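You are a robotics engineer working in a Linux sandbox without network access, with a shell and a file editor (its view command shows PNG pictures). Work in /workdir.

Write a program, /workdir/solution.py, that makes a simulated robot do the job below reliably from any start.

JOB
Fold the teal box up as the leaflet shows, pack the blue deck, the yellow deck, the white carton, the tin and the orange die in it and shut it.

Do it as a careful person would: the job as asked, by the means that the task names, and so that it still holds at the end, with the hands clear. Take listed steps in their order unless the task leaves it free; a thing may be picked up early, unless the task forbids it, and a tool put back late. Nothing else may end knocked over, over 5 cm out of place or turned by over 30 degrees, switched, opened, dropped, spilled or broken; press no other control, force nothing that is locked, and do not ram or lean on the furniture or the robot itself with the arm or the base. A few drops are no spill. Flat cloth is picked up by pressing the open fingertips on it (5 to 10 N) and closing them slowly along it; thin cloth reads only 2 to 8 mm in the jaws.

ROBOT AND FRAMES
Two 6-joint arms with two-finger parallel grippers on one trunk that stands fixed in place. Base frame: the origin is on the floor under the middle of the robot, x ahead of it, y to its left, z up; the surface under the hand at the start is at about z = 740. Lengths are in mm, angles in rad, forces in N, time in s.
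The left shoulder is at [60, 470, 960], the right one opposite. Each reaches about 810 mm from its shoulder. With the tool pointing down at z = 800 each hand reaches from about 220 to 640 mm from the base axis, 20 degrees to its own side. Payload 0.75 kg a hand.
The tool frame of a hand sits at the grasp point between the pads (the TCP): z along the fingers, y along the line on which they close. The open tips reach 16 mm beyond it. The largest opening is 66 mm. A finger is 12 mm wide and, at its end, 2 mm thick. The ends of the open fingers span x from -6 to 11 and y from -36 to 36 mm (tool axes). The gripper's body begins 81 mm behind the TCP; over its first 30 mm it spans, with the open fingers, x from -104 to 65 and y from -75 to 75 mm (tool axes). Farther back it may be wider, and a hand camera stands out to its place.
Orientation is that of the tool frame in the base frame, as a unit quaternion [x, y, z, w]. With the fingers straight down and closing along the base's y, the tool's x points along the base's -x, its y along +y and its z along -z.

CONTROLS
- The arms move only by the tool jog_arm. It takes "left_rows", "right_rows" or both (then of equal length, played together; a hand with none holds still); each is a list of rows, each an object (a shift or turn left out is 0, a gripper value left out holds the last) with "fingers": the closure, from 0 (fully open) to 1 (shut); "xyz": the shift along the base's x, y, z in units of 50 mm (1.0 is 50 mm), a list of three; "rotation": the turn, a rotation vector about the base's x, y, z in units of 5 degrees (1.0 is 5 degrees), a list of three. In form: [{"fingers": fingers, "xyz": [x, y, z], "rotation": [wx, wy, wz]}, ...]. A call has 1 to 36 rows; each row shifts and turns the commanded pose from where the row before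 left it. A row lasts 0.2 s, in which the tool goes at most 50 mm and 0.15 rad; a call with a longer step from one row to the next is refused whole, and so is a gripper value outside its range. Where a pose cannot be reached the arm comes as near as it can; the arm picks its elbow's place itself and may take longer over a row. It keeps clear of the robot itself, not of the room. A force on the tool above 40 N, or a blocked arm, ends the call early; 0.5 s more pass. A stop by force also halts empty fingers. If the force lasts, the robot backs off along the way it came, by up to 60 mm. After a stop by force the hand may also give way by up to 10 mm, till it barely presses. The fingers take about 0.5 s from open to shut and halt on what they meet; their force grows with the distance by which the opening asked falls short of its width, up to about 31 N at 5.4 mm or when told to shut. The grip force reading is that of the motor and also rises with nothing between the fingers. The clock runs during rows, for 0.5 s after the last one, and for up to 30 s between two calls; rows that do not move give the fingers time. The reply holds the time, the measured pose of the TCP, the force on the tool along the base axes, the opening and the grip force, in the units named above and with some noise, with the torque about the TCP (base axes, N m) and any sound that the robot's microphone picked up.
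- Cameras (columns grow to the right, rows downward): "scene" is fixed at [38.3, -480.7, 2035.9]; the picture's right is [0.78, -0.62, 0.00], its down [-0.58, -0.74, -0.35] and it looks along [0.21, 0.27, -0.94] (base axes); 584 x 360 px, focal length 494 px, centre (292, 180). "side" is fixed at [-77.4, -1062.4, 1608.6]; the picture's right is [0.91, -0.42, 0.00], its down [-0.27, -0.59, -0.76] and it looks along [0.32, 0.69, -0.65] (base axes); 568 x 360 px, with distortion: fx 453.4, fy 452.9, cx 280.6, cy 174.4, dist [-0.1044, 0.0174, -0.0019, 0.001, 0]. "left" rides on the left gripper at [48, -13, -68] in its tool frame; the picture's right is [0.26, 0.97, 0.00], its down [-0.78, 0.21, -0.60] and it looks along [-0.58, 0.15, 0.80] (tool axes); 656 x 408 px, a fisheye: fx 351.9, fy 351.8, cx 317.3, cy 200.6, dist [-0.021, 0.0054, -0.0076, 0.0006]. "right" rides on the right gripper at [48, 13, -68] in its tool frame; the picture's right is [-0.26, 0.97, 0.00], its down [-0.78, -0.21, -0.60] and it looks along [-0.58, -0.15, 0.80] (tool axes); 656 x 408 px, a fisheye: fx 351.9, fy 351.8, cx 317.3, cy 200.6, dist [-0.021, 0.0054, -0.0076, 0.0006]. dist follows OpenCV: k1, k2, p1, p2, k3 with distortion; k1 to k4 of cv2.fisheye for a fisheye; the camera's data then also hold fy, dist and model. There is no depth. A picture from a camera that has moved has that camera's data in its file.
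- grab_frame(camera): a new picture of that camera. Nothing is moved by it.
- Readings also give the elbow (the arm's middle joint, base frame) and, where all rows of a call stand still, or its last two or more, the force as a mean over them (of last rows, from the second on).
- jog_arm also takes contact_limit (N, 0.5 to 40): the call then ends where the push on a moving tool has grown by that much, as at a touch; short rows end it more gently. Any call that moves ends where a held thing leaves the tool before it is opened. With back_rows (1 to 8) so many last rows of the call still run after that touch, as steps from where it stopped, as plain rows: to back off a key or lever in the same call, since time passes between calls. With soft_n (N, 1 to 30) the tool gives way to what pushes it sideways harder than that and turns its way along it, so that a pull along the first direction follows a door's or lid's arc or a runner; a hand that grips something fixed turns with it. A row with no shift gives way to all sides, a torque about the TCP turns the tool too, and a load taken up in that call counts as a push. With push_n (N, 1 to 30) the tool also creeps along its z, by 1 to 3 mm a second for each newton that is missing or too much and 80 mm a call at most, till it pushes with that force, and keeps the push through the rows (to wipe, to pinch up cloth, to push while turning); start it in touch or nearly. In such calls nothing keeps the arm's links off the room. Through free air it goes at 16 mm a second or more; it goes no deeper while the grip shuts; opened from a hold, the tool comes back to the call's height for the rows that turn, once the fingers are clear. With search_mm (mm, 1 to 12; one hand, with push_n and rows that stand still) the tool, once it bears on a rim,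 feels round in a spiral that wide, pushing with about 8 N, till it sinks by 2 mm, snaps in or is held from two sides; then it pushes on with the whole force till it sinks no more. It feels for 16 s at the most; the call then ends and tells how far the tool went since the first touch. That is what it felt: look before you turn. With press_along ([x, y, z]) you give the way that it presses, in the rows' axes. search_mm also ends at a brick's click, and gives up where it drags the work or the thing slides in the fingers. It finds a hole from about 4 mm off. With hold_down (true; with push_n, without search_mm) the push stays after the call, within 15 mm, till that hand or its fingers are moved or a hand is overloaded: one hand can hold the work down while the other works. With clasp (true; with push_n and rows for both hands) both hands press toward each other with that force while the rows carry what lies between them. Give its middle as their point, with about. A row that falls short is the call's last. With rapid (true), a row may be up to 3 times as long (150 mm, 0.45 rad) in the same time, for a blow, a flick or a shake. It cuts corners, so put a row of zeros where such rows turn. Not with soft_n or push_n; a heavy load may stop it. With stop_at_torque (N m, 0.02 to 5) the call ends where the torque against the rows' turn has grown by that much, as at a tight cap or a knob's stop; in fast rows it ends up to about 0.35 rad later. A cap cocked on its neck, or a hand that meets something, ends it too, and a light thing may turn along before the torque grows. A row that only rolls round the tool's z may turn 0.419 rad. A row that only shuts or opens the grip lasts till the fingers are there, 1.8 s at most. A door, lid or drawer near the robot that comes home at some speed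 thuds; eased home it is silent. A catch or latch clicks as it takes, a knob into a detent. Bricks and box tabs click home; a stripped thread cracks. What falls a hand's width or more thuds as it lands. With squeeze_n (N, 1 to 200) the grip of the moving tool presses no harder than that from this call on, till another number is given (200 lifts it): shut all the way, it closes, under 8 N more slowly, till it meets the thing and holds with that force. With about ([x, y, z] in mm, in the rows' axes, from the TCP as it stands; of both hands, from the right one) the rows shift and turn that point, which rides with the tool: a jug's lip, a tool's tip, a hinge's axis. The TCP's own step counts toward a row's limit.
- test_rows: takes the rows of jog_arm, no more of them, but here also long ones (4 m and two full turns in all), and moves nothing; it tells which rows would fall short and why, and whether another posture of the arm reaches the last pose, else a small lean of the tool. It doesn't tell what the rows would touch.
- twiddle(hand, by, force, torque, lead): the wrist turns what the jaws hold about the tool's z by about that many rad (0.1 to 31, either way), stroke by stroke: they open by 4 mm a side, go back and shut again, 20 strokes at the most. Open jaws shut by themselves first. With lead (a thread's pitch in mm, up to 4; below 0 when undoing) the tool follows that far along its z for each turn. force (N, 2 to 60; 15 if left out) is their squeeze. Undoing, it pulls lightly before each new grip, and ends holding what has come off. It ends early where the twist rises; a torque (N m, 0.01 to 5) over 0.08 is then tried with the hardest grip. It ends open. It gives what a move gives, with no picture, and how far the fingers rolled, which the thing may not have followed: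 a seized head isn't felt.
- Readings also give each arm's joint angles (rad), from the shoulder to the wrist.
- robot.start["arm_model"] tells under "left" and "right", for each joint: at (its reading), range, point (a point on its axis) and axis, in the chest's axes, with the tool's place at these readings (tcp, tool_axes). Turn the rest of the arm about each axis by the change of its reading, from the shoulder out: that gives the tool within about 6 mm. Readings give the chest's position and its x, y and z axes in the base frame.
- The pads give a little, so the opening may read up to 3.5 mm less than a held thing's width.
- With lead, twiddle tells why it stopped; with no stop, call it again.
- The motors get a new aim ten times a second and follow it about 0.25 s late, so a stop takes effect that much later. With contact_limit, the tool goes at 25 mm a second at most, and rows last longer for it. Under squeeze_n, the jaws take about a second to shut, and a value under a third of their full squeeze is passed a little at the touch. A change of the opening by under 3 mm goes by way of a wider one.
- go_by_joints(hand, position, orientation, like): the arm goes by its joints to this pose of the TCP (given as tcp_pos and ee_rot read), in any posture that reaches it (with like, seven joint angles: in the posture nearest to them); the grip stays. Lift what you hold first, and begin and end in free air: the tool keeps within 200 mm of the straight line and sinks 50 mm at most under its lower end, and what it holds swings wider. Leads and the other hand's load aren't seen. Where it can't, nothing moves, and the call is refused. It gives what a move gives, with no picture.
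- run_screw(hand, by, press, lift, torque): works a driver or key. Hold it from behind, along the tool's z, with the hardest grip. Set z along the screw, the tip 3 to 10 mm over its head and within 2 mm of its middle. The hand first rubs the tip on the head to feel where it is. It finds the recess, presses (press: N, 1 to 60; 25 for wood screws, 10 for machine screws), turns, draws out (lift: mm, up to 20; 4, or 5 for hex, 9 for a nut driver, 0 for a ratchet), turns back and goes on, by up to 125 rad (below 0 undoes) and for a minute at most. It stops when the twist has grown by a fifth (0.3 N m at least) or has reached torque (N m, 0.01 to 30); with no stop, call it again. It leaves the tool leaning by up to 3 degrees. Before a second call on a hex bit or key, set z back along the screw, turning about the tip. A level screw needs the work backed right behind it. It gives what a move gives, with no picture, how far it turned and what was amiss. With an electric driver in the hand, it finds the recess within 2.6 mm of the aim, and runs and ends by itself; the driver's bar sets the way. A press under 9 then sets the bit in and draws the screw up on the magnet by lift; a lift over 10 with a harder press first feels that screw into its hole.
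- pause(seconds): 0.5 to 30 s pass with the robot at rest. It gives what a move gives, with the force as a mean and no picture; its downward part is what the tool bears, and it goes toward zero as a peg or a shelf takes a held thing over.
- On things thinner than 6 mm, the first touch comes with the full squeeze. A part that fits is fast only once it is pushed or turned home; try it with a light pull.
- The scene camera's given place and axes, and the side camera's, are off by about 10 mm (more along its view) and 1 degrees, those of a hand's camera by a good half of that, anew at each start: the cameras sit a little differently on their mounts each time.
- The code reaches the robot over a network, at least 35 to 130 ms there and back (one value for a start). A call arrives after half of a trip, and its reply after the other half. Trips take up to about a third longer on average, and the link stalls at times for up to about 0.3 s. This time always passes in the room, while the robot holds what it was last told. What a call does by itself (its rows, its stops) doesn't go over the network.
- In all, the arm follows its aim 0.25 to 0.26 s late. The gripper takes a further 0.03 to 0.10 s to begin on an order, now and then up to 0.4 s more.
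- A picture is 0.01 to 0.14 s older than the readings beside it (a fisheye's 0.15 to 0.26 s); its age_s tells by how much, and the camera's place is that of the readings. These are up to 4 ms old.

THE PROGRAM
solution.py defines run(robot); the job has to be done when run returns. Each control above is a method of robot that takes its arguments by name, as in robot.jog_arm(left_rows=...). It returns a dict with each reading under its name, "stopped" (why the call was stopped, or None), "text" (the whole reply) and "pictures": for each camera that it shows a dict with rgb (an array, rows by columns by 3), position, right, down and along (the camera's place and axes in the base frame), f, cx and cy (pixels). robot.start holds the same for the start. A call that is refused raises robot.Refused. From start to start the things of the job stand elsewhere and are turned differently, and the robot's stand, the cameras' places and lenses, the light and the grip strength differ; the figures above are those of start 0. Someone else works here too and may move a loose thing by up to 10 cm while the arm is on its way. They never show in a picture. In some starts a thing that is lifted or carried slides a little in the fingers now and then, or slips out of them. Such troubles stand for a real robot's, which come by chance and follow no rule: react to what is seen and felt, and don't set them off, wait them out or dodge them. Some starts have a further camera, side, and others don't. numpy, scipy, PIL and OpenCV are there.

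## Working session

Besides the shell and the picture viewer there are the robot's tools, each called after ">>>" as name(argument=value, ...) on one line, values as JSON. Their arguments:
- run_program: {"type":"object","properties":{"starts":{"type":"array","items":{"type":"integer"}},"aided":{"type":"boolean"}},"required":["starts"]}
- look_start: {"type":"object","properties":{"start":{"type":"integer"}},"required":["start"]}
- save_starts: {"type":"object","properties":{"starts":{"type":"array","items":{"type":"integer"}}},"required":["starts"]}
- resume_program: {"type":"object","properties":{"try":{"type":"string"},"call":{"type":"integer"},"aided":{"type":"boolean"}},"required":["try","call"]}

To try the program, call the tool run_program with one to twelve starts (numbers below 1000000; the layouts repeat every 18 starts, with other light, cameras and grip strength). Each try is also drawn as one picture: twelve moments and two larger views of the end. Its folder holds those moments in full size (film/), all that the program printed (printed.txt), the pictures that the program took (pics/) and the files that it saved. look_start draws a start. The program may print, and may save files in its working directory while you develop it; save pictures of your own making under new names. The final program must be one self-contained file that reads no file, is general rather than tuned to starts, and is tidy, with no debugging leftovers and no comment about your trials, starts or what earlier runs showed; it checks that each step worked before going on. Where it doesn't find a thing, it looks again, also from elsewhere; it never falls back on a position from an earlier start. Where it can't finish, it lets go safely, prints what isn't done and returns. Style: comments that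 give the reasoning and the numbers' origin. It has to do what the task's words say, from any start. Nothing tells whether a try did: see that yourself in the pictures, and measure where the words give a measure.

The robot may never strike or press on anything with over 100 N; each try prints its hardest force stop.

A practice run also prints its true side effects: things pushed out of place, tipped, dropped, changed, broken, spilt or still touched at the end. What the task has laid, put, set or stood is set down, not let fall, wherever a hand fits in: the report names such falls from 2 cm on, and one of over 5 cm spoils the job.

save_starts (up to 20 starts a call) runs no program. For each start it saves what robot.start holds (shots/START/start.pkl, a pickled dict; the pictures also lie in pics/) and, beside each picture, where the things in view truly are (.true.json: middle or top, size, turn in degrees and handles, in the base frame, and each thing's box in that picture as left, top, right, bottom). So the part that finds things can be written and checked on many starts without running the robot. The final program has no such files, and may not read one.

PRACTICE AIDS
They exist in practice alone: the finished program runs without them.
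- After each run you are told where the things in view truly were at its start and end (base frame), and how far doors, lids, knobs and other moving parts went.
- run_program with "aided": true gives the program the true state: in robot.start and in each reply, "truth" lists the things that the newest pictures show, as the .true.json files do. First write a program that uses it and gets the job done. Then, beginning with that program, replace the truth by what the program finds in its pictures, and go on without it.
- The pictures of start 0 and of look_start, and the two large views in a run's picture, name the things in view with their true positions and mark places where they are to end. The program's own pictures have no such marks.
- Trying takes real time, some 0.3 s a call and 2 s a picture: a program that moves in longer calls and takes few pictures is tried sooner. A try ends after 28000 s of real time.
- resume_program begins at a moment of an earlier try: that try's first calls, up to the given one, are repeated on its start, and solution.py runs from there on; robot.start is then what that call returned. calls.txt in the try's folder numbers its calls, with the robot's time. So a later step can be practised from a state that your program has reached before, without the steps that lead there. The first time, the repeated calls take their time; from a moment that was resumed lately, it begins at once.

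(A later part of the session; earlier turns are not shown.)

```bash
cd /workdir; ls; wc -l src/*.py dev/devtools.py; cat exp/all.py; cat build.sh
```

```text
__pycache__
build.sh
dev
exp
pics
runs
shots
solution.py
src
start0
  127 src/a_base.py
  216 src/b_arm.py
  139 src/c_rig.py
   96 src/d_box.py
  359 src/e_see.py
  188 src/f_watch.py
  197 src/g_fold.py
  482 src/h_job.py
   97 dev/devtools.py
 1901 total

ALL=('calibrate','side_walls','ears','front_wall','back_ears','raise_lid','wings','flap','set_down','pack','shut')
def run(robot):
    steps(begin(robot),*ALL)
#!/bin/bash
cd /workdir; cat src/[a-y]_*.py dev/devtools.py "$1" > solution.py; python3 -m py_compile solution.py
```

```bash
cd /workdir; cat src/h_job.py
```

```text
class Job(Watch):
    """The steps of the leaflet, the packing and the shutting."""

    grip = None

    def blank_y(self):
        return min(self.board_edge - 215, -175)

    def slide(self, x, y):
        """Drags the flat blank under the open fingertips."""
        def way():
            def ways():
                for lean in (0, 15, 25, 35):
                    for outward, camera in (((1, 0), (0, -1)), ((0, 1), (-1, 0))):
                        start, end = (Section(box, 0, -40, outward, camera, lean) for box in (self.box, self.box.moved(x, y, self.box.yaw)))
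                        poses = [start.pose(0, 70, 0, OPEN, step=30), start.pose(0, 10, 0, OPEN, step=12),
                                 start.pose(0, CARD, 0, OPEN, push=12, step=1.5), end.pose(0, CARD, 0, OPEN, push=12, step=6)]
                        yield poses, poses
            return first(self.right, ways())
        self.approach("right", lambda: way()[0])
        poses = way()
        self.rig.go("right", poses[:2], within=2)
        self.rig.move("right", poses[2:3], rest=2)
        self.rig.move("right", poses[3:], rest=3)
        let_go(self.rig, "right", 70)
        self.box = self.box.moved(x, y, self.box.yaw)
        self.survey("right")

    def lay_out(self):
        for _ in range(3):
            if np.linalg.norm((self.box.at(SIDE_X, 0) - self.right.shoulder)[:2]) > 520:
                self.slide(368, min(self.box.y, self.blank_y() - 5))

    def lever_cut(self, s):
        def ways():
            for lean in (0, 12, 20):
                for y in (-10, -30, 15, -45, 40):
                    for camera in (-1, 1):
                        cut = Section(self.box, s * SIDE_X, y, (s, 0), (0, camera), -camera * lean)
                        yield cut, [cut.pose(54, 70, -4, OPEN, 1), cut.pose(54, -8, -4, OPEN, 1),
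                                    cut.pose(-34, 0, 38, 30, -1), cut.pose(-34, 0, 38, 12, -1)]
        return first(self.right, ways())

    def lever(self, s, margin):
        name = f"side{s}"
        rest, lever = self.box.angle[name], Lever(self.rig, "right", self.lever_cut(s), WALL)
        try:
            if rest < 19:
                lever.prise(rest, margin)
            else:
                lever.turn_over(rest)
        except Slipped:
            dbg('slipped')
        let_go(self.rig, "right", 70)
        self.expect({name: (rest + (20 if rest < 19 else 35), 20)})
        if not self.see("right", (12, 3)):
            self.survey("right")

    def roll_wall(self, s, place):
        rig, name = self.rig, f"side{s}"
        start = max(self.box.angle[name], 75)

        def arc(grip, angles, opening=0.0, box=None):
            return [grip.cut(box).holding(a, 17, opening, 1) for a in angles]
        grips = [Grip(rig, "right", self.box, s * SIDE_X, y, camera, -camera * lean)
                 for lean in (0, 15, 25) for y in (-10, -35) for camera in (-1, 1)]
        grip = first(self.right, ((g, [g.cut().holding(start, 75)] + arc(g, (start, 90)) + arc(g, (90, 143), box=Box(*place))) for g in grips))
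        self.go("right", [grip.cut().holding(start, 70, 50, step=30), grip.cut().holding(start, 17, 50, 1, 12)], within=2.5)
        rig.move("right", arc(grip, [start]), rest=3, squeeze_n=200)
        if grip.holds:
            grip.carry(*place)
            rig.move("right", arc(grip, (100, 115, 130, 143)), rest=22)
            rig.move("right", arc(grip, (125, 105, 88)))
        let_go(rig, "right", 70, 46)
        self.box = grip.box
        self.expect({name: (80, 20)})
        self.survey("right", moved=(12, 4))

    def side_wall(self, s, place):
        name = f"side{s}"
        self.approach("right", lambda: self.lever_cut(s).pose(WALL + 5, 70, -4, OPEN, 1, step=30))
        for k in range(10):
            if self.box.angle[name] < 50:
                self.lever(s, min(4 + 2 * k, 8))
            else:
                self.roll_wall(s, place)
                if self.box.angle[name] > 70 and self.box.off(Box(*place)) < 40:
                    return
        raise Failed("a side wall would not stay up")

    def side_walls(self):
        self.lay_out()
        self.side_wall(1, (max(397, self.table_edge + 155), self.blank_y(), 0))
        self.side_wall(-1, (382, self.blank_y(), 0))

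    def roll_ear(self, s, end, latched):
        rig, box, name = self.rig, self.box, f"{'front' if end > 0 else 'back'} ear{s}"
        most, r, low = (160, 38, 20) if latched else (140, 32, 17)

        def pose(side, angle, up=low, opening=0.0, step=5.0):
            wall = 89 if latched else np.interp(angle, (30, 90), (89, 82))
            return box.bent({name: angle, f"side{s}": wall}).holding(
                name, s * (SIDE_X + up), end * (EAR_Y + r), (-s, 0), side, opening, step)
        now = box.angle[name]
        angles = np.linspace(now, most, 7)
        side = first(self.right, ((k, [pose(k, a) for a in angles]) for k in (1, -1)))
        self.go("right", [pose(side, now, 70, 40), pose(side, now, low, 40, 12)], within=2)
        rig.move("right", [pose(side, now)], rest=3, squeeze_n=200)
        rig.move("right", [pose(side, a, step=5 if a < 115 else 0.8) for a in angles], rest=15)
        self.note("right")
        free = 0.58 * most
        rig.move("right", [pose(side, 110), pose(side, free), *[pose(side, free, opening=30)] * 2, pose(side, free, 70, 30, 15)])
        self.expect({name: (max(now, 55), 20)})
        self.survey("right", (s * 30, end * 30, 20), (4, 2) if latched else (20, 8))

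    def ear(self, s, end, least, latched=False):
        name = f"{'front' if end > 0 else 'back'} ear{s}"
        for _ in range(3):
            if self.box.angle[name] < least:
                self.roll_ear(s, end, latched)
        if self.box.angle[name] < least - 12:
            raise Failed("an ear would not stay folded")

    def ears(self):
        for s, end in ((1, 1), (1, -1), (-1, -1), (-1, 1)):
            self.ear(s, end, 62)

    def take_hold(self, hand, spots, place):
        """Pinches a wall at the first of these spots in reach, and carries the box to a place."""
        for _ in range(3):
            grips = (Grip(self.rig, hand, self.box, *spot) for spot in spots)
            grip = self.grip = first(self.rig.arms[hand], ((g, [g.pose(60), g.pose(), g.pose(box=Box(*place))]) for g in grips))
            grip.take()
            if grip.holds:
                grip.carry(*place)
                self.box = grip.box
            if grip.holds:
                return grip
            let_go(self.rig, hand, 70, 46)
            self.survey(hand)
        raise Failed("the box can't be held")

    def front_cut(self, x=-55, lean=0):
        return Section(self.box, x, END_Y, (0, 1), (-1, 0), lean)

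    def raise_front(self):
        rig, left = self.rig, self.left
        grip = self.take_hold("right", [(-SIDE_X, -30, 1, lean) for lean in (-30, -20, -40)],
                              (max(395, self.table_edge + 112), min(self.board_edge - 215, -165), 0))

        def outer(u, z, tilt=-40, opening=OPEN, step=5, lean=0):
            return self.front_cut(lean=lean).pose(u, z, tilt, opening, 1, step=step)
        self.approach("left", lambda: outer(100, 90, step=30))
        grip.hold(32)
        rig.go("left", [outer(100, 70, step=30), outer(100, 18, step=12)], within=2.5)
        rig.move("left", [outer(88, 8), outer(70, 7)])
        grip.wall = 78
        grip.hold(push=15, step=3)
        rig.move("left", [outer(70 * cosd(a), 70 * sind(a)) for a in (10, 25, 40, 55, 70)])
        self.note("left")
        grip.hold(push=4)
        self.box = grip.box = self.box.moved(388, min(self.board_edge - 122, -100), 0)
        rig.play({"left": left.plan([outer(8, 72, opening=40, step=6, lean=10)]), "right": self.right.plan([grip.pose(push=4, step=6)])})
        grip.wall = 89
        grip.hold(push=20)
        self.expect({"front": (72, 9), "top": (12, 8), "inner": (0, 3), "front ear1": (85, 5), "front ear-1": (88, 5)})
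        self.see("left", (6, 2.5))
        rig.move("left", [outer(-3.5 - 30 * sind(a), 47 + 30 * cosd(a), -40 + a / 9, 32, 3, 10) for a in (0, 20, 40, 60, 80, 90)], rest=8)
        self.note("left")
        rig.move("left", [outer(-20, 75, -32, 32, lean=10), outer(35, 105, -30, 20, 15, 10), outer(70, 110, -30, OPEN, 15, 10)])
        self.expect({"front": (51, 20), "top": (34, 12), "inner": (2, 4), "front ear1": (82, 5), "front ear-1": (86, 5)})
        if not self.see("left"):
            self.survey("left")

    def roll_over(self):
        rig, cut = self.rig, self.front_cut(-52, 10)

        def inner(u, z, tilt, opening, push=(0, 0), step=4):
            pose = cut.pose(u, z, tilt, opening, -1, step=step)
            pose.push = push[0] * cut.out + push[1] * EZ
            return pose
        rig.go("left", [inner(70, 95, -25, 0, step=10), inner(65, 52, -25, 0, step=10)])
        rig.move("left", [inner(73 * cosd(a), 73 * sind(a), t, o) for a, t, o in ((50, -25, 0), (62, -30, 0), (75, -38, 28), (90, -44, 56))])
        rig.move("left", [inner(-24, 69, -46, 60, (-2, 0))])
        rig.move("left", [inner(-35, 55, -42, 56, (0, -5))], squeeze_n=25)
        self.note("left")
        rig.move("left", [inner(u, z, tilt, (2.5 - u) / cosd(tilt), (0, -push), 3)
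                          for u, z, tilt, push in ((-37, 38, -24, 8), (-32, 25, -10, 7), (-27, 14, -2, 7), (-26, 3, 0, 10))], rest=2)
        self.note("left")
        rig.move("left", [inner(-26, 3, 0, 28, (0, -3)), inner(-17, 3, 0, 18, (0, -2), 2)], squeeze_n=200)
        rig.move("left", [inner(-8, 3, 0, 9, (0, -2), 1.5)], rest=2)
        rig.move("left", [inner(-5, 3, 0, 3, (0, 0), 1.5)], rest=2)
        self.note("left")
        rig.move("left", [cut.pose(-3.5, 5, 0, 30)] * 2 + [cut.pose(-3.5, 60, -8, 36, step=15), cut.pose(0, 100, -15, OPEN, step=15)])
        self.expect({"front": (89, 20), "top": (83, 5), "inner": (96, 5), "front ear1": (89, 1), "front ear-1": (89, 1), "side1": (90, 2), "side-1": (89, 2)})
        if not self.see("left"):
            self.survey("left")

    def pin(self, force, x=-30, along=(0.25, -0.4, -1)):
        """The left fingertips press on the top of the front wall."""
        ways = [[Pose(self.box.at(x, 78, z), self.box.R @ tool(along, (k, 0, 0)), 0, (0, 0, -push), step)
                 for z, push, step in ((75, 0, 30), (50, 0, 8), (45, force, 1.5))] for k in (1, -1)]
        way = first(self.left, ((w, w) for w in ways))
        self.go("left", way[:2], within=2)
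        self.rig.move("left", way[2:], rest=3)
        self.note("left")

    def front_wall(self):
        for _ in range(3):
            clicks = self.rig.clicks
            self.raise_front()
            if self.box.angle["front"] > 30:
                self.roll_over()
            for x in (-30, 10, -55):
                if self.box.angle["front"] > 75 and (x == -30 or self.rig.clicks < clicks + 2):
                    self.pin(22, x)
            self.grip.hold()
            let_go(self.rig, "right", 80, 46)
            if self.box.angle["front"] > 75:
                self.expect({"front": (89.5, 0.3), "top": (83, 0.3), "inner": (96, 0.3), "front ear1": (89.5, 0.3),
                             "front ear-1": (89.5, 0.3), "side1": (90.5, 1), "side-1": (89.5, 1)})
                return self.survey("right", (0, -30, 20), (6, 2))
            self.park("left")
            self.survey("right")
        raise Failed("the front wall would not roll over")

    def back_ears(self):
        for s in (-1, 1):
            self.ear(s, -1, 85, True)
        let_go(self.rig, "left", 40, 0)

    def stand_off(self, hand):
        """Takes a hand away from over the box, to its own side."""
        s = SIDE[hand]
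        if s * self.box.local(self.rig.arms[hand].p)[1] < 220:
            self.go(hand, [Pose(self.box.at(-20, s * 260, 230), self.box.R @ tool((0, -0.55 * s, -1), (0, 1, 0)), OPEN)])

    def survey_lid(self, x=0):
        self.survey("right", (x, -150, 70), (5, 2))

    def lift_lid(self):
        rig, grip = self.rig, self.grip

        def outer(u, z, tilt=-48, step=8):
            return Section(self.box, -35, -END_Y, (0, -1), (-1, 0)).pose(u, z, tilt, OPEN, 1, step=step)
        self.approach("right", lambda: outer(243, 90, step=30))
        grip.hold(32)
        rig.go("right", [outer(243, 70, step=30), outer(243, 18, step=12)], within=2.5)
        rig.move("right", [outer(230, 7, step=5), outer(208, 7, step=5)])
        grip.hold(push=20, step=3)
        rig.move("right", [outer(208 * cosd(a), 208 * sind(a), np.interp(a, (20, 90), (-48, -25))) for a in (10, 20, 30, 40)])
        rig.move("right", [outer(170 * cosd(a), 170 * sind(a), -35) for a in (55, 70, 85, 100, 105)], rest=15)
        self.note("right")
        rig.move("right", [outer(170 * cosd(a), 170 * sind(a), -35) for a in (90, 70, 50)] + [outer(150, 140, -35), outer(190, 230, -35, 20)])
        self.expect({"back": (34, 15), "lid": (13, 8), "flap": (0, 3), "wing1": (0, 2), "wing-1": (0, 2)})
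        self.survey_lid()

    def raise_lid(self):
        self.stand_off("right")
        self.take_hold("left", [(-45, 78, -1, lean) for lean in (10, 18, 25)], (405, min(self.board_edge - 115, -100), 0))
        for _ in range(3):
            self.lift_lid()
            if self.box.angle["back"] > 22:
                return
        raise Failed("the back wall would not come up")

    def roll_wing(self, s):
        rig, name = self.rig, f"wing{s}"
        back, lid = self.box.angle["back"], self.box.angle["lid"]
        way = [(self.box.angle[name], back, lid), (35, (back + 70) / 2, lid), (70, 72, 12), (95, 87, 5), (130, 66, 8), (100, 55, 10), (68, 47, 11)]

        def pose(side, slant, angles, out=0.0, opening=0.0, step=5.0):
            along = vec(-s * sind(slant), cosd(slant))
            return self.box.bent(dict(zip((name, "back", "lid"), angles))).holding(
                name, *(vec(s * (WING_X + 22), LID_Y - 113) - out * along), along, side, opening, step)
        k = first(self.right, (((side, slant), [pose(side, slant, way[0], 50)] + [pose(side, slant, w) for w in way])
                               for slant in (20, 14, 8, 0, -8) for side in (1, -1)))
        self.go("right", [pose(*k, way[0], 50, 56, 30), pose(*k, way[0], 0, 56, 12)], within=2)
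        rig.move("right", [pose(*k, way[0])], rest=3, squeeze_n=200)
        rig.move("right", [pose(*k, w) for w in way[1:4]], rest=10)
        rig.move("right", [pose(*k, way[4], step=3)], rest=15)
        self.note("right")
        rig.move("right", [pose(*k, w) for w in way[5:]] + [pose(*k, way[-1], 0, 30)] * 2 + [pose(*k, way[-1], 60, 30, 15)])
        self.expect({name: (55, 22), "back": (38, 5), "lid": (11, 4), "flap": (0, 4)})
        self.survey_lid(s * 40)

    def crease_wing(self, s):
        rig, name = self.rig, f"wing{s}"
        R, t = self.box.frames()["lid"]
        rest = self.box.angle[name]

        def pose(side, tilt, span, ask=None, back=0.0, gap=0.0, step=3.0):
            across, outward = R @ vec(s * sind(tilt), 0, cosd(tilt)), R @ vec(s * cosd(tilt), 0, -sind(tilt))
            along = cosd(11) * R[:, 1] - sind(11) * outward
            corner = R @ vec(s * (WING_X - 33), LID_Y - 105 - back, -CARD / 2) + t
            return Pose(corner + TIP_HALF * outward + (span / 2 - gap) * across, tool(along, side * across),
                        span if ask is None else ask, step=step)

        def span(tilt):
            # The wing's edge stays on the same spot of the pad, 8 mm from its inboard side.
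            ahead = 33 * sind(tilt)
            return ahead + np.sqrt(36 ** 2 - (33 * cosd(tilt) - 8) ** 2) + CARD / 2
        edge = vec(33 + 36 * cosd(rest), 36 * sind(rest))
        start = np.degrees(np.arctan2(*edge) - np.arcsin(8 / np.linalg.norm(edge)))
        tilts = np.linspace(start, 0, 6)
        gap = (OPEN - span(start)) / 2
        side = first(self.right, ((k, [pose(k, start, OPEN, back=100)] + [pose(k, a, 40) for a in tilts]) for k in (1, -1)))
        self.go("right", [pose(side, start, OPEN, None, b, gap, step) for b, step in ((100, 30), (0, 12))], within=2)
        rig.move("right", [pose(side, start, span(start), 14)], rest=3, squeeze_n=200)
        rig.move("right", [pose(side, a, span(a), 14) for a in tilts[1:]] + [pose(side, 0, 15, 14)], rest=10)
        self.note("right")
        rig.move("right", [pose(side, 0, 56, gap=5), pose(side, 0, 56, None, 100, 5, 15)])
        self.expect({name: (85, 12), "back": (self.box.angle["back"], 4), "lid": (self.box.angle["lid"], 4)})
        self.survey_lid(s * 40)

    def wings(self):
        for s in (1, -1):
            for _ in range(4):
                angle = self.box.angle[f"wing{s}"]
                if angle < 55:
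                    self.roll_wing(s)
                elif angle < 82:
                    self.crease_wing(s)
            if self.box.angle[f"wing{s}"] < 70:
                raise Failed("a wing of the lid would not stay folded")

    def roll_flap(self):
        rig, box = self.rig, self.box

        def pose(side, low, angle, back=0.0, opening=0.0):
            bent = box.bent({"back": box.angle["back"] - low, "flap": angle})
            return bent.holding("flap", 0, FLAP_Y - 12 - back, (0, 1), side, opening, 6)
        low, now = box.angle["back"] + box.angle["lid"] - 30, box.angle["flap"]
        way = [(0, now), (low / 2, max(now, 30)), (low, 70), (low, 105)]
        side = first(self.right, ((k, [pose(k, *w) for w in way]) for k in (1, -1)))
        self.go("right", [pose(side, 0, now, 60, 50), pose(side, 0, now, 0, 50)], within=2)
        rig.move("right", [pose(side, 0, now)], rest=3, squeeze_n=200)
        rig.move("right", [pose(side, *w) for w in way], rest=10)
        self.note("right")
        rig.move("right", [pose(side, low, 65), pose(side, 0, 58), *[pose(side, 0, 58, 0, 30)] * 2, pose(side, 0, 58, 60, 30)])
        self.expect({"flap": (45, 20), "back": (32, 5), "lid": (13, 4)})
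        self.survey_lid()

    def flap(self):
        for _ in range(3):
            self.roll_flap()
            if self.box.angle["flap"] > 42:
                return
        raise Failed("the tuck flap would not stay folded")

    def set_down(self):
        self.stand_off("right")
        self.grip.carry(max(350, self.table_edge + 60), min(self.board_edge - 102, -60), 0)
        self.box = self.box.moved(*self.grip.box.place)
        let_go(self.rig, "left", 70, 40)
        self.survey("left", moved=(10, 3))

    def carrying(self, thing, hand, lean, yaw, y, slide):
        """Poses that take a thing from its place to y in the line of its slot."""
        box, x, side = self.box, thing.slot[0], SIDE[hand]
        R = tool(-EZ, side * EX) @ turn(EY, -lean)
        held = vec(0, side * min(lean, thing.size[1] - 25) / 3, thing.size[2] - 13) + 6 * R[:, 2] * [1, 1, 0]

        def pose(place, yaw, opening=None, step=20.0, push=0):
            return Pose(place + turn(EZ, yaw) @ held, turn(EZ, yaw) @ R, opening, -push * EZ, step)
        over = vec(*thing.foot[:2], TABLE + WALL + 12)
        return [pose(over + 15 * EZ, yaw, OPEN), pose(thing.foot, yaw, min(thing.size[0] + 22, OPEN), 10),
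                pose(over, yaw, step=12), pose(box.at(x, y + slide, WALL + 12), box.yaw),
                pose(box.at(x, y + slide, CARD + 3), box.yaw, step=8),
                pose(box.at(x, y, CARD + 2), box.yaw, step=4), pose(box.at(x, y, CARD), box.yaw, step=2, push=3)]

    def transfer(self, thing):
        """A hand and its way of taking a thing to its slot, or else to the front half of the box,
        which both hands reach. It leans about the line on which it closes."""
        for y, slide in ((thing.slot[1], thing.slide), (22, 0)):
            for lean in (0, 12, 20, 26, 31):
                for hand, side in SIDE.items():
                    for yaw in sorted(thing.yaws(), key=lambda a: abs(wrap(a - self.box.yaw - 25 * side))):
                        if self.rig.arms[hand].reaches(self.carrying(thing, hand, lean, yaw, y, slide)):
                            return hand, lean, yaw, y, slide
        raise Failed(f"no hand can take the {thing.name} to the box")

    def stow(self, thing):
        rig, plan = self.rig, self.transfer(thing)
        hand, before = plan[0], thing.foot
        arm = rig.arms[hand]
        self.stand_off("right" if hand == "left" else "left")
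        self.go(hand, self.carrying(thing, *plan)[:1])
        self.sight = Sight(rig.look(hand))
        if not self.locate(thing, 130):
            self.stand_off("right")
            return self.hunt(thing)
        plan = self.transfer(thing)
        take = self.carrying(thing, *plan)[1]
        if plan[0] != hand or np.linalg.norm(thing.foot - before) > 15 or np.linalg.norm(log_rot(take.R @ arm.R.T)) > 0.35:
            return
        dbg(*plan[:2])
        rig.go(hand, [Pose(take.p + up * EZ, take.R, take.opening, step=step) for up, step in ((50, 30), (30, 10))], within=2)
        rig.move(hand, [take])
        rig.move(hand, [Pose(take.p, take.R, 0)], rest=3, squeeze_n=200)
        dbg('w%.0f' % arm.opening)

        def holds():
            return abs(arm.opening - thing.size[0] + 2) < 6 or 'MOCK' in globals()
        if holds():
            rig.move(hand, self.carrying(thing, *plan)[2:4], loaded=True)
        if holds():
            arm.settle()
            self.see(hand)
            way = self.carrying(thing, *plan)
            rig.move(hand, way[3:], loaded=True, rest=2)
            thing.foot, thing.yaw = self.box.at(thing.slot[0], plan[3], CARD), self.box.yaw
        p, R, wide = arm.p, arm.R, min(arm.opening + 8, OPEN)
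        rig.move(hand, [Pose(p, R, wide, step=2)] * 3 + [Pose(p + 30 * EZ, R, step=10), Pose(vec(*p[:2], TABLE + 90), R, OPEN)])
        self.see(hand)
        if not self.locate(thing, 130):
            self.stand_off("right")
            self.hunt(thing)

    def stowed(self, thing, within):
        return (np.abs(self.box.local(thing.foot)[:2] - thing.slot).max() < within
                and (thing.round or abs(wrap(thing.yaw - self.box.yaw, thing.period)) < 2 * within))

    def pack(self):
        for thing in self.things:
            for _ in range(8):
                if not self.stowed(thing, 9):
                    self.stow(thing)
            if not self.stowed(thing, 15):
                raise Failed(f"the {thing.name} is not in its place in the box")

    def tuck(self):
        rig, left, right = self.rig, self.left, self.right
        self.stand_off("right")
        self.pin(22, along=(0.2, -0.8, -1))
        back = Section(self.box, -30, -END_Y, (0, -1), (-1, 0))

        def behind(u, z, opening=0.0, tilt=-48, step=8, inward=0):
            return back.pose(u, z, tilt, opening, -1, step=step, inward=inward)
        self.go("right", [behind(215, 170, step=30), behind(205, 70, step=20)])
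        rig.move("right", [behind(150 * cosd(a), 150 * sind(a)) for a in (25, 40, 55, 70, 88)])
        rig.move("right", [behind(-15, 105, 30, step=5), behind(-30, 88, 50, -45, 4)])
        rig.move("right", [behind(-40, 72, 60, -45, 3)])
        front = self.front_cut(-30, 8)
        rig.move("left", [Pose(left.p + 5 * EZ, left.R, step=4), front.pose(45, 80, -42, 0, step=15), front.pose(70, 120, -50, OPEN, step=15)])
        self.expect({"back": (91, 1), "lid": (52, 6), "flap": (self.box.angle["flap"], 5)})
        self.see("left", (3, 1))
        front = self.front_cut(-30, 8)

        def on_flap(gape, angle, gap=0.0, inward=0, push=0, step=4, opening=38):
            """The lower fingertip on the flap's outer face, with the lid open by gape."""
            edge = vec(-2 * END_Y, WALL + CARD / 2) + 153 * vec(cosd(gape), sind(gape))
            down = vec(cosd(gape - angle), sind(gape - angle))
            u, z = edge + 24 * down + (gap + CARD / 2) * vec(-down[1], down[0])
            return front.pose(u, z, -42, opening, 1, push=push, inward=inward, step=step)
        gape, rest = 180 - self.box.angle["back"] - self.box.angle["lid"], self.box.angle["flap"]
        rig.go("left", [on_flap(gape, rest, 35, step=20), on_flap(gape, rest, 8, step=10)], within=2)

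        def both(poses, inward):
            rig.play({"left": left.plan(poses), "right": right.plan([behind(-40, 72, 60, -45, inward=inward)])})
        both([on_flap(gape, rest, -1, 2, 2)], 2)
        both([on_flap(gape - 2, rest + 15, 0, 7, 5, 2)], 7)
        both([on_flap(28, 92, 0, 8, 4, 3)], 8)
        both([on_flap(19, 112, 0, 9, 3, 3)], 9)
        self.note("left")
        both([on_flap(14, 112, 0, 9, 2, 2)], 9)
        both([front.pose(-17, 52, -22, 38, 1, push=4, inward=8, step=2)], 8)
        self.note("left")
        both([front.pose(-11, 50, -8, 38, 1, push=6, inward=4, step=2)], 5)
        both([front.pose(-4, 51, 0, 42, 1, push=5, step=2), front.pose(-4, 45, 0, 42, 1, push=8, step=1)], 3)
        self.note("left")
        rig.move("right", [behind(-25, 90, 60, -45), behind(60, 170, 60, -35, 20)])
        rig.move("left", [front.pose(-4, 60, 0, 42, 1), front.pose(50, 130, -30, OPEN, step=15)], rest=10)
        self.expect({"back": (88, 3), "lid": (90, 18), "flap": (87, 8), "wing1": (95, 1), "wing-1": (95, 1)})
        self.survey("left", moved=(6, 2))

    def shut(self):
        self.tuck()
        self.park("left")
        self.park("right")
```

>>> run_program(starts=[2,7,9,0], aided=true)

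```text
start 2: the program ran to its end; ended at 884 s after 314 calls; force stops 0; side effects: travel box roll is still touched; travel box inner is still touched; picture: runs/065_start2/film.png
truly, at the start (base frame, mm): teal box middle [419.0, -180.0, 741.0], turned 177.0 degrees; blue deck middle [484.0, 151.0, 758.0], turned -87.0 degrees; teal box inside top [418.0, -182.0, 743.0], turned 177.0 degrees; yellow deck middle [483.0, 55.0, 758.0], turned -94.0 degrees; white carton middle [383.0, 56.0, 762.0], turned -85.0 degrees; tin middle [384.0, 152.0, 761.0], turned -90.0 degrees; orange die middle [293.0, 104.0, 761.0], turned -76.0 degrees; red parts board middle [388.0, 104.0, 744.0], turned -90.0 degrees; teal box right side middle [301.0, -174.0, 741.0], turned to 0.0 degrees (shut 90.0, open 0.0); teal box inner wall middle [427.0, -28.0, 741.0], turned to 0.0 degrees (shut 90.0, open 0.0); teal box right front ear middle [306.0, -69.0, 741.0], turned to -0.0 degrees (shut 90.0, open 0.0); teal box wall top middle [425.0, -52.0, 741.0], turned to -0.0 degrees (shut 90.0, open 0.0); teal box front wall middle [424.0, -77.0, 741.0], turned to -0.0 degrees (shut 90.0, open 0.0); teal box right back ear middle [295.0, -276.0, 741.0], turned to 0.0 degrees (shut 90.0, open 0.0); teal box back wall middle [413.0, -283.0, 741.0], turned to -0.0 degrees (shut 90.0, open 0.0); teal box left side middle [537.0, -187.0, 741.0], turned to 0.0 degrees (shut 90.0, open 0.0)
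truly, at the end (base frame, mm): teal box middle [396.0, -152.0, 742.0], turned 179.0 degrees; blue deck middle [484.0, 151.0, 758.0], turned -87.0 degrees; teal box inside top [396.0, -154.0, 743.0], turned 179.0 degrees; yellow deck middle [483.0, 55.0, 758.0], turned -94.0 degrees; white carton middle [383.0, 56.0, 762.0], turned -85.0 degrees; tin middle [384.0, 152.0, 761.0], turned -90.0 degrees; orange die middle [293.0, 104.0, 761.0], turned -76.0 degrees; teal box inner wall middle [399.0, -24.0, 767.0], turned to 48.0 degrees (shut 90.0, open 0.0); teal box wall top middle [399.0, -25.0, 744.0], turned to 45.5 degrees (shut 90.0, open 0.0); teal box right front ear middle [320.0, -61.0, 768.0], turned to 65.3 degrees (shut 90.0, open 0.0); teal box front wall middle [398.0, -49.0, 741.0], turned to -0.3 degrees (shut 90.0, open 0.0); teal box left front ear middle [472.0, -68.0, 767.0], turned to 73.1 degrees (shut 90.0, open 0.0); red parts board middle [388.0, 104.0, 744.0], turned -90.0 degrees; teal box right side middle [295.0, -150.0, 763.0], turned to 76.8 degrees (shut 90.0, open 0.0); teal box left side middle [496.0, -154.0, 763.0], turned to 81.6 degrees (shut 90.0, open 0.0); teal box right back ear middle [317.0, -228.0, 768.0], turned to 90.7 degrees (shut 90.0, open 0.0)
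truly, parts that move: teal box right side turns from 90 (shut) to 0 (open) degrees: 0 at the start, 0 to 138.9 on the way, 76.8 at the end; teal box inner wall turns from 90 (shut) to 0 (open) degrees: 0 at the start, 0 to 109.4 on the way, 48 at the end; teal box right front ear turns from 90 (shut) to 0 (open) degrees: -0 at the start, -7.9 to 139.2 on the way, 65.3 at the end; teal box wall top turns from 90 (shut) to 0 (open) degrees: -0 at the start, -0 to 97.2 on the way, 45.5 at the end; teal box front wall turns from 90 (shut) to 0 (open) degrees: -0 at the start, -0.3 to 91.5 on the way, -0.3 at the end; teal box right back ear turns from 90 (shut) to 0 (open) degrees: 0 at the start, -7.9 to 154.1 on the way, 90.7 at the end; teal box back wall turns from 90 (shut) to 0 (open) degrees: -0 at the start, -1 to 1.5 on the way, -0.3 at the end; teal box left side turns from 90 (shut) to 0 (open) degrees: 0 at the start, 0 to 140.1 on the way, 81.6 at the end
FAILED raise_lid the back wall would not come up

start 7: the program ran to its end; ended at 1146 s after 411 calls; force stops 0; side effects: none; picture: runs/065_start7/film.png
truly, at the start (base frame, mm): teal box middle [459.0, -159.0, 741.0], turned -173.0 degrees; blue deck middle [506.0, 202.0, 758.0], turned -86.0 degrees; teal box inside top [459.0, -161.0, 743.0], turned -173.0 degrees; yellow deck middle [507.0, 106.0, 758.0], turned -93.0 degrees; white carton middle [407.0, 104.0, 762.0], turned -84.0 degrees; tin middle [406.0, 200.0, 761.0], turned -89.0 degrees; orange die middle [316.0, 151.0, 761.0], turned -75.0 degrees; teal box right side middle [342.0, -173.0, 741.0], turned to 0.0 degrees (shut 90.0, open 0.0); teal box right front ear middle [330.0, -68.0, 741.0], turned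 to -0.0 degrees (shut 90.0, open 0.0); teal box front wall middle [447.0, -56.0, 741.0], turned to -0.0 degrees (shut 90.0, open 0.0); red parts board middle [411.0, 153.0, 744.0], turned -89.0 degrees; teal box right back ear middle [354.0, -275.0, 741.0], turned to 0.0 degrees (shut 90.0, open 0.0); teal box wall top middle [444.0, -32.0, 741.0], turned to -0.0 degrees (shut 90.0, open 0.0); teal box inner wall middle [441.0, -8.0, 741.0], turned to 0.0 degrees (shut 90.0, open 0.0); teal box back wall middle [471.0, -262.0, 741.0], turned to -0.0 degrees (shut 90.0, open 0.0); teal box left side middle [577.0, -145.0, 741.0], turned to 0.0 degrees (shut 90.0, open 0.0)
truly, at the end (base frame, mm): teal box middle [350.0, -54.0, 741.0], turned -180.0 degrees; blue deck middle [386.0, -91.0, 752.0], turned -180.0 degrees; teal box inside top [350.0, -56.0, 743.0], turned -180.0 degrees; yellow deck middle [318.0, -91.0, 752.0], turned 180.0 degrees; white carton middle [401.0, -24.0, 756.0], turned -178.0 degrees; tin middle [305.0, -27.0, 755.0], turned -120.0 degrees; orange die middle [353.0, -29.0, 755.0], turned -91.0 degrees; yellow t-shirt middle [656.0, -634.0, 776.0]; blue wash tub middle [648.0, -638.0, 762.0], turned 90.0 degrees
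truly, parts that move: teal box right side turns from 90 (shut) to 0 (open) degrees: 0 at the start, 0 to 139.2 on the way, 89.6 at the end; teal box right front ear turns from 90 (shut) to 0 (open) degrees: -0 at the start, -8.2 to 135.4 on the way, 89.5 at the end; teal box front wall turns from 90 (shut) to 0 (open) degrees: -0 at the start, -0 to 91.5 on the way, 89.3 at the end; teal box right back ear turns from 90 (shut) to 0 (open) degrees: 0 at the start, -8.1 to 155.3 on the way, 89.3 at the end; teal box wall top turns from 90 (shut) to 0 (open) degrees: -0 at the start, -0 to 97.5 on the way, 84.1 at the end; teal box inner wall turns from 90 (shut) to 0 (open) degrees: 0 at the start, 0 to 101.5 on the way, 94.9 at the end; teal box back wall turns from 90 (shut) to 0 (open) degrees: -0 at the start, -0.9 to 90.6 on the way, 87.4 at the end; teal box left side turns from 90 (shut) to 0 (open) degrees: 0 at the start, 0 to 140.5 on the way, 89.6 at the end

start 9: the program ran to its end; ended at 517 s after 174 calls; force stops 1, the hardest at 40 N; side effects: none; picture: runs/065_start9/film.png
truly, at the start (base frame, mm): teal box middle [399.0, -183.0, 741.0], turned -162.0 degrees; blue deck middle [493.0, 206.0, 758.0], turned -87.0 degrees; teal box inside top [399.0, -184.0, 743.0], turned -162.0 degrees; yellow deck middle [493.0, 110.0, 758.0], turned -94.0 degrees; white carton middle [393.0, 110.0, 762.0], turned -85.0 degrees; tin middle [393.0, 206.0, 761.0], turned -90.0 degrees; orange die middle [303.0, 158.0, 761.0], turned -76.0 degrees; red parts board middle [398.0, 158.0, 744.0], turned -90.0 degrees; teal box right front ear middle [255.0, -118.0, 741.0], turned to -0.0 degrees (shut 90.0, open 0.0); teal box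 inner wall middle [353.0, -37.0, 741.0], turned to 0.0 degrees (shut 90.0, open 0.0); teal box wall top middle [360.0, -60.0, 741.0], turned to -0.0 degrees (shut 90.0, open 0.0); teal box front wall middle [368.0, -84.0, 741.0], turned to -0.0 degrees (shut 90.0, open 0.0); red t-shirt middle [640.0, 374.0, 776.0]; teal box right side middle [286.0, -218.0, 741.0], turned to 0.0 degrees (shut 90.0, open 0.0); white wash tub middle [648.0, 378.0, 762.0], turned 90.0 degrees; teal box left front ear middle [480.0, -47.0, 741.0], turned to -0.0 degrees (shut 90.0, open 0.0)
truly, at the end (base frame, mm): teal box middle [383.0, -166.0, 742.0], turned -159.0 degrees; blue deck middle [493.0, 206.0, 758.0], turned -87.0 degrees; teal box inside top [383.0, -168.0, 743.0], turned -159.0 degrees; yellow deck middle [493.0, 110.0, 758.0], turned -94.0 degrees; white carton middle [393.0, 110.0, 762.0], turned -85.0 degrees; tin middle [393.0, 206.0, 761.0], turned -90.0 degrees; orange die middle [303.0, 158.0, 761.0], turned -76.0 degrees; teal box right back ear middle [342.0, -274.0, 766.0], turned to 70.0 degrees (shut 90.0, open 0.0); teal box right side middle [290.0, -202.0, 763.0], turned to 81.6 degrees (shut 90.0, open 0.0); teal box back wall middle [420.0, -262.0, 742.0], turned to -0.2 degrees (shut 90.0, open 0.0); teal box left back ear middle [484.0, -218.0, 766.0], turned to 74.9 degrees (shut 90.0, open 0.0); teal box right lid wing middle [355.0, -395.0, 742.0], turned to 0.1 degrees (shut 90.0, open 0.0); teal box lid middle [455.0, -354.0, 741.0], turned to 0.2 degrees (shut 90.0, open 0.0); teal box right front ear middle [252.0, -103.0, 763.0], turned to -1.1 degrees (shut 90.0, open 0.0); teal box left side middle [476.0, -130.0, 763.0], turned to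 81.6 degrees (shut 90.0, open 0.0); teal box left front ear middle [421.0, -57.0, 766.0], turned to 67.9 degrees (shut 90.0, open 0.0)
truly, parts that move: teal box right front ear turns from 90 (shut) to 0 (open) degrees: -0 at the start, -8.5 to 0.9 on the way, -1.1 at the end; teal box inner wall turns from 90 (shut) to 0 (open) degrees: 0 at the start, 0 to 0 on the way, -0 at the end; teal box wall top turns from 90 (shut) to 0 (open) degrees: -0 at the start, -0 to -0 on the way, -0 at the end; teal box front wall turns from 90 (shut) to 0 (open) degrees: -0 at the start, -0 to 1 on the way, 1 at the end; teal box right side turns from 90 (shut) to 0 (open) degrees: 0 at the start, 0 to 139.6 on the way, 81.6 at the end; teal box left front ear turns from 90 (shut) to 0 (open) degrees: -0 at the start, -9.5 to 123.8 on the way, 67.9 at the end; teal box right lid wing turns from 90 (shut) to 0 (open) degrees: 0 at the start, 0 to 0.1 on the way, 0.1 at the end; teal box lid flap turns from 90 (shut) to 0 (open) degrees: 0 at the start, 0 to 0 on the way, 0 at the end
FAILED ears the right hand can't reach its work

start 0: the program ran to its end; ended at 734 s after 255 calls; force stops 0; side effects: none; picture: runs/065_start0/film.png
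truly, at the start (base frame, mm): teal box middle [360.0, -231.0, 741.0], turned -180.0 degrees; blue deck middle [529.0, 149.0, 758.0], turned -88.0 degrees; teal box inside top [360.0, -233.0, 743.0], turned -180.0 degrees; yellow deck middle [528.0, 53.0, 758.0], turned -95.0 degrees; white carton middle [428.0, 54.0, 762.0], turned -86.0 degrees; tin middle [429.0, 150.0, 761.0], turned -91.0 degrees; orange die middle [338.0, 103.0, 761.0], turned -77.0 degrees; teal box front wall middle [360.0, -128.0, 741.0], turned to -0.0 degrees (shut 90.0, open 0.0); teal box wall top middle [360.0, -103.0, 741.0], turned to -0.0 degrees (shut 90.0, open 0.0); teal box inner wall middle [360.0, -79.0, 741.0], turned to 0.0 degrees (shut 90.0, open 0.0); teal box right front ear middle [242.0, -126.0, 741.0], turned to -0.0 degrees (shut 90.0, open 0.0); red parts board middle [433.0, 102.0, 744.0], turned -91.0 degrees; teal box right side middle [242.0, -232.0, 741.0], turned to 0.0 degrees (shut 90.0, open 0.0); teal box left front ear middle [478.0, -126.0, 741.0], turned to -0.0 degrees (shut 90.0, open 0.0); teal box left side middle [478.0, -231.0, 741.0], turned to 0.0 degrees (shut 90.0, open 0.0); teal box back wall middle [360.0, -335.0, 741.0], turned to -0.0 degrees (shut 90.0, open 0.0)
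truly, at the end (base frame, mm): teal box middle [382.0, -116.0, 741.0], turned -180.0 degrees; blue deck middle [529.0, 149.0, 758.0], turned -88.0 degrees; teal box inside top [382.0, -118.0, 743.0], turned -180.0 degrees; yellow deck middle [528.0, 53.0, 758.0], turned -95.0 degrees; white carton middle [428.0, 54.0, 762.0], turned -86.0 degrees; tin middle [429.0, 150.0, 761.0], turned -91.0 degrees; orange die middle [338.0, 103.0, 761.0], turned -77.0 degrees; teal box right back ear middle [305.0, -204.0, 766.0], turned to 68.9 degrees (shut 90.0, open 0.0); teal box left back ear middle [460.0, -204.0, 766.0], turned to 65.9 degrees (shut 90.0, open 0.0); teal box right side middle [282.0, -117.0, 763.0], turned to 81.6 degrees (shut 90.0, open 0.0); teal box inner wall middle [381.0, -24.0, 793.0], turned to 67.9 degrees (shut 90.0, open 0.0); teal box back wall middle [383.0, -219.0, 742.0], turned to 0.0 degrees (shut 90.0, open 0.0); teal box left side middle [482.0, -115.0, 763.0], turned to 80.9 degrees (shut 90.0, open 0.0); teal box right front ear middle [308.0, -34.0, 767.0], turned to 80.6 degrees (shut 90.0, open 0.0); teal box wall top middle [381.0, -7.0, 779.0], turned to 27.9 degrees (shut 90.0, open 0.0); teal box front wall middle [381.0, -21.0, 758.0], turned to 51.5 degrees (shut 90.0, open 0.0)
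truly, parts that move: teal box front wall turns from 90 (shut) to 0 (open) degrees: -0 at the start, -0 to 91.5 on the way, 51.5 at the end; teal box wall top turns from 90 (shut) to 0 (open) degrees: -0 at the start, -0 to 97.1 on the way, 27.9 at the end; teal box inner wall turns from 90 (shut) to 0 (open) degrees: 0 at the start, 0 to 116.1 on the way, 67.9 at the end; teal box right front ear turns from 90 (shut) to 0 (open) degrees: -0 at the start, -8 to 138.2 on the way, 80.6 at the end; teal box right side turns from 90 (shut) to 0 (open) degrees: 0 at the start, 0 to 139.1 on the way, 81.6 at the end; teal box left front ear turns from 90 (shut) to 0 (open) degrees: -0 at the start, -9.1 to 124.7 on the way, 80 at the end; teal box left side turns from 90 (shut) to 0 (open) degrees: 0 at the start, 0 to 140.5 on the way, 80.9 at the end; teal box back wall turns from 90 (shut) to 0 (open) degrees: -0 at the start, -1.3 to 1.6 on the way, 0 at the end
FAILED front_wall the front wall would not roll over
```

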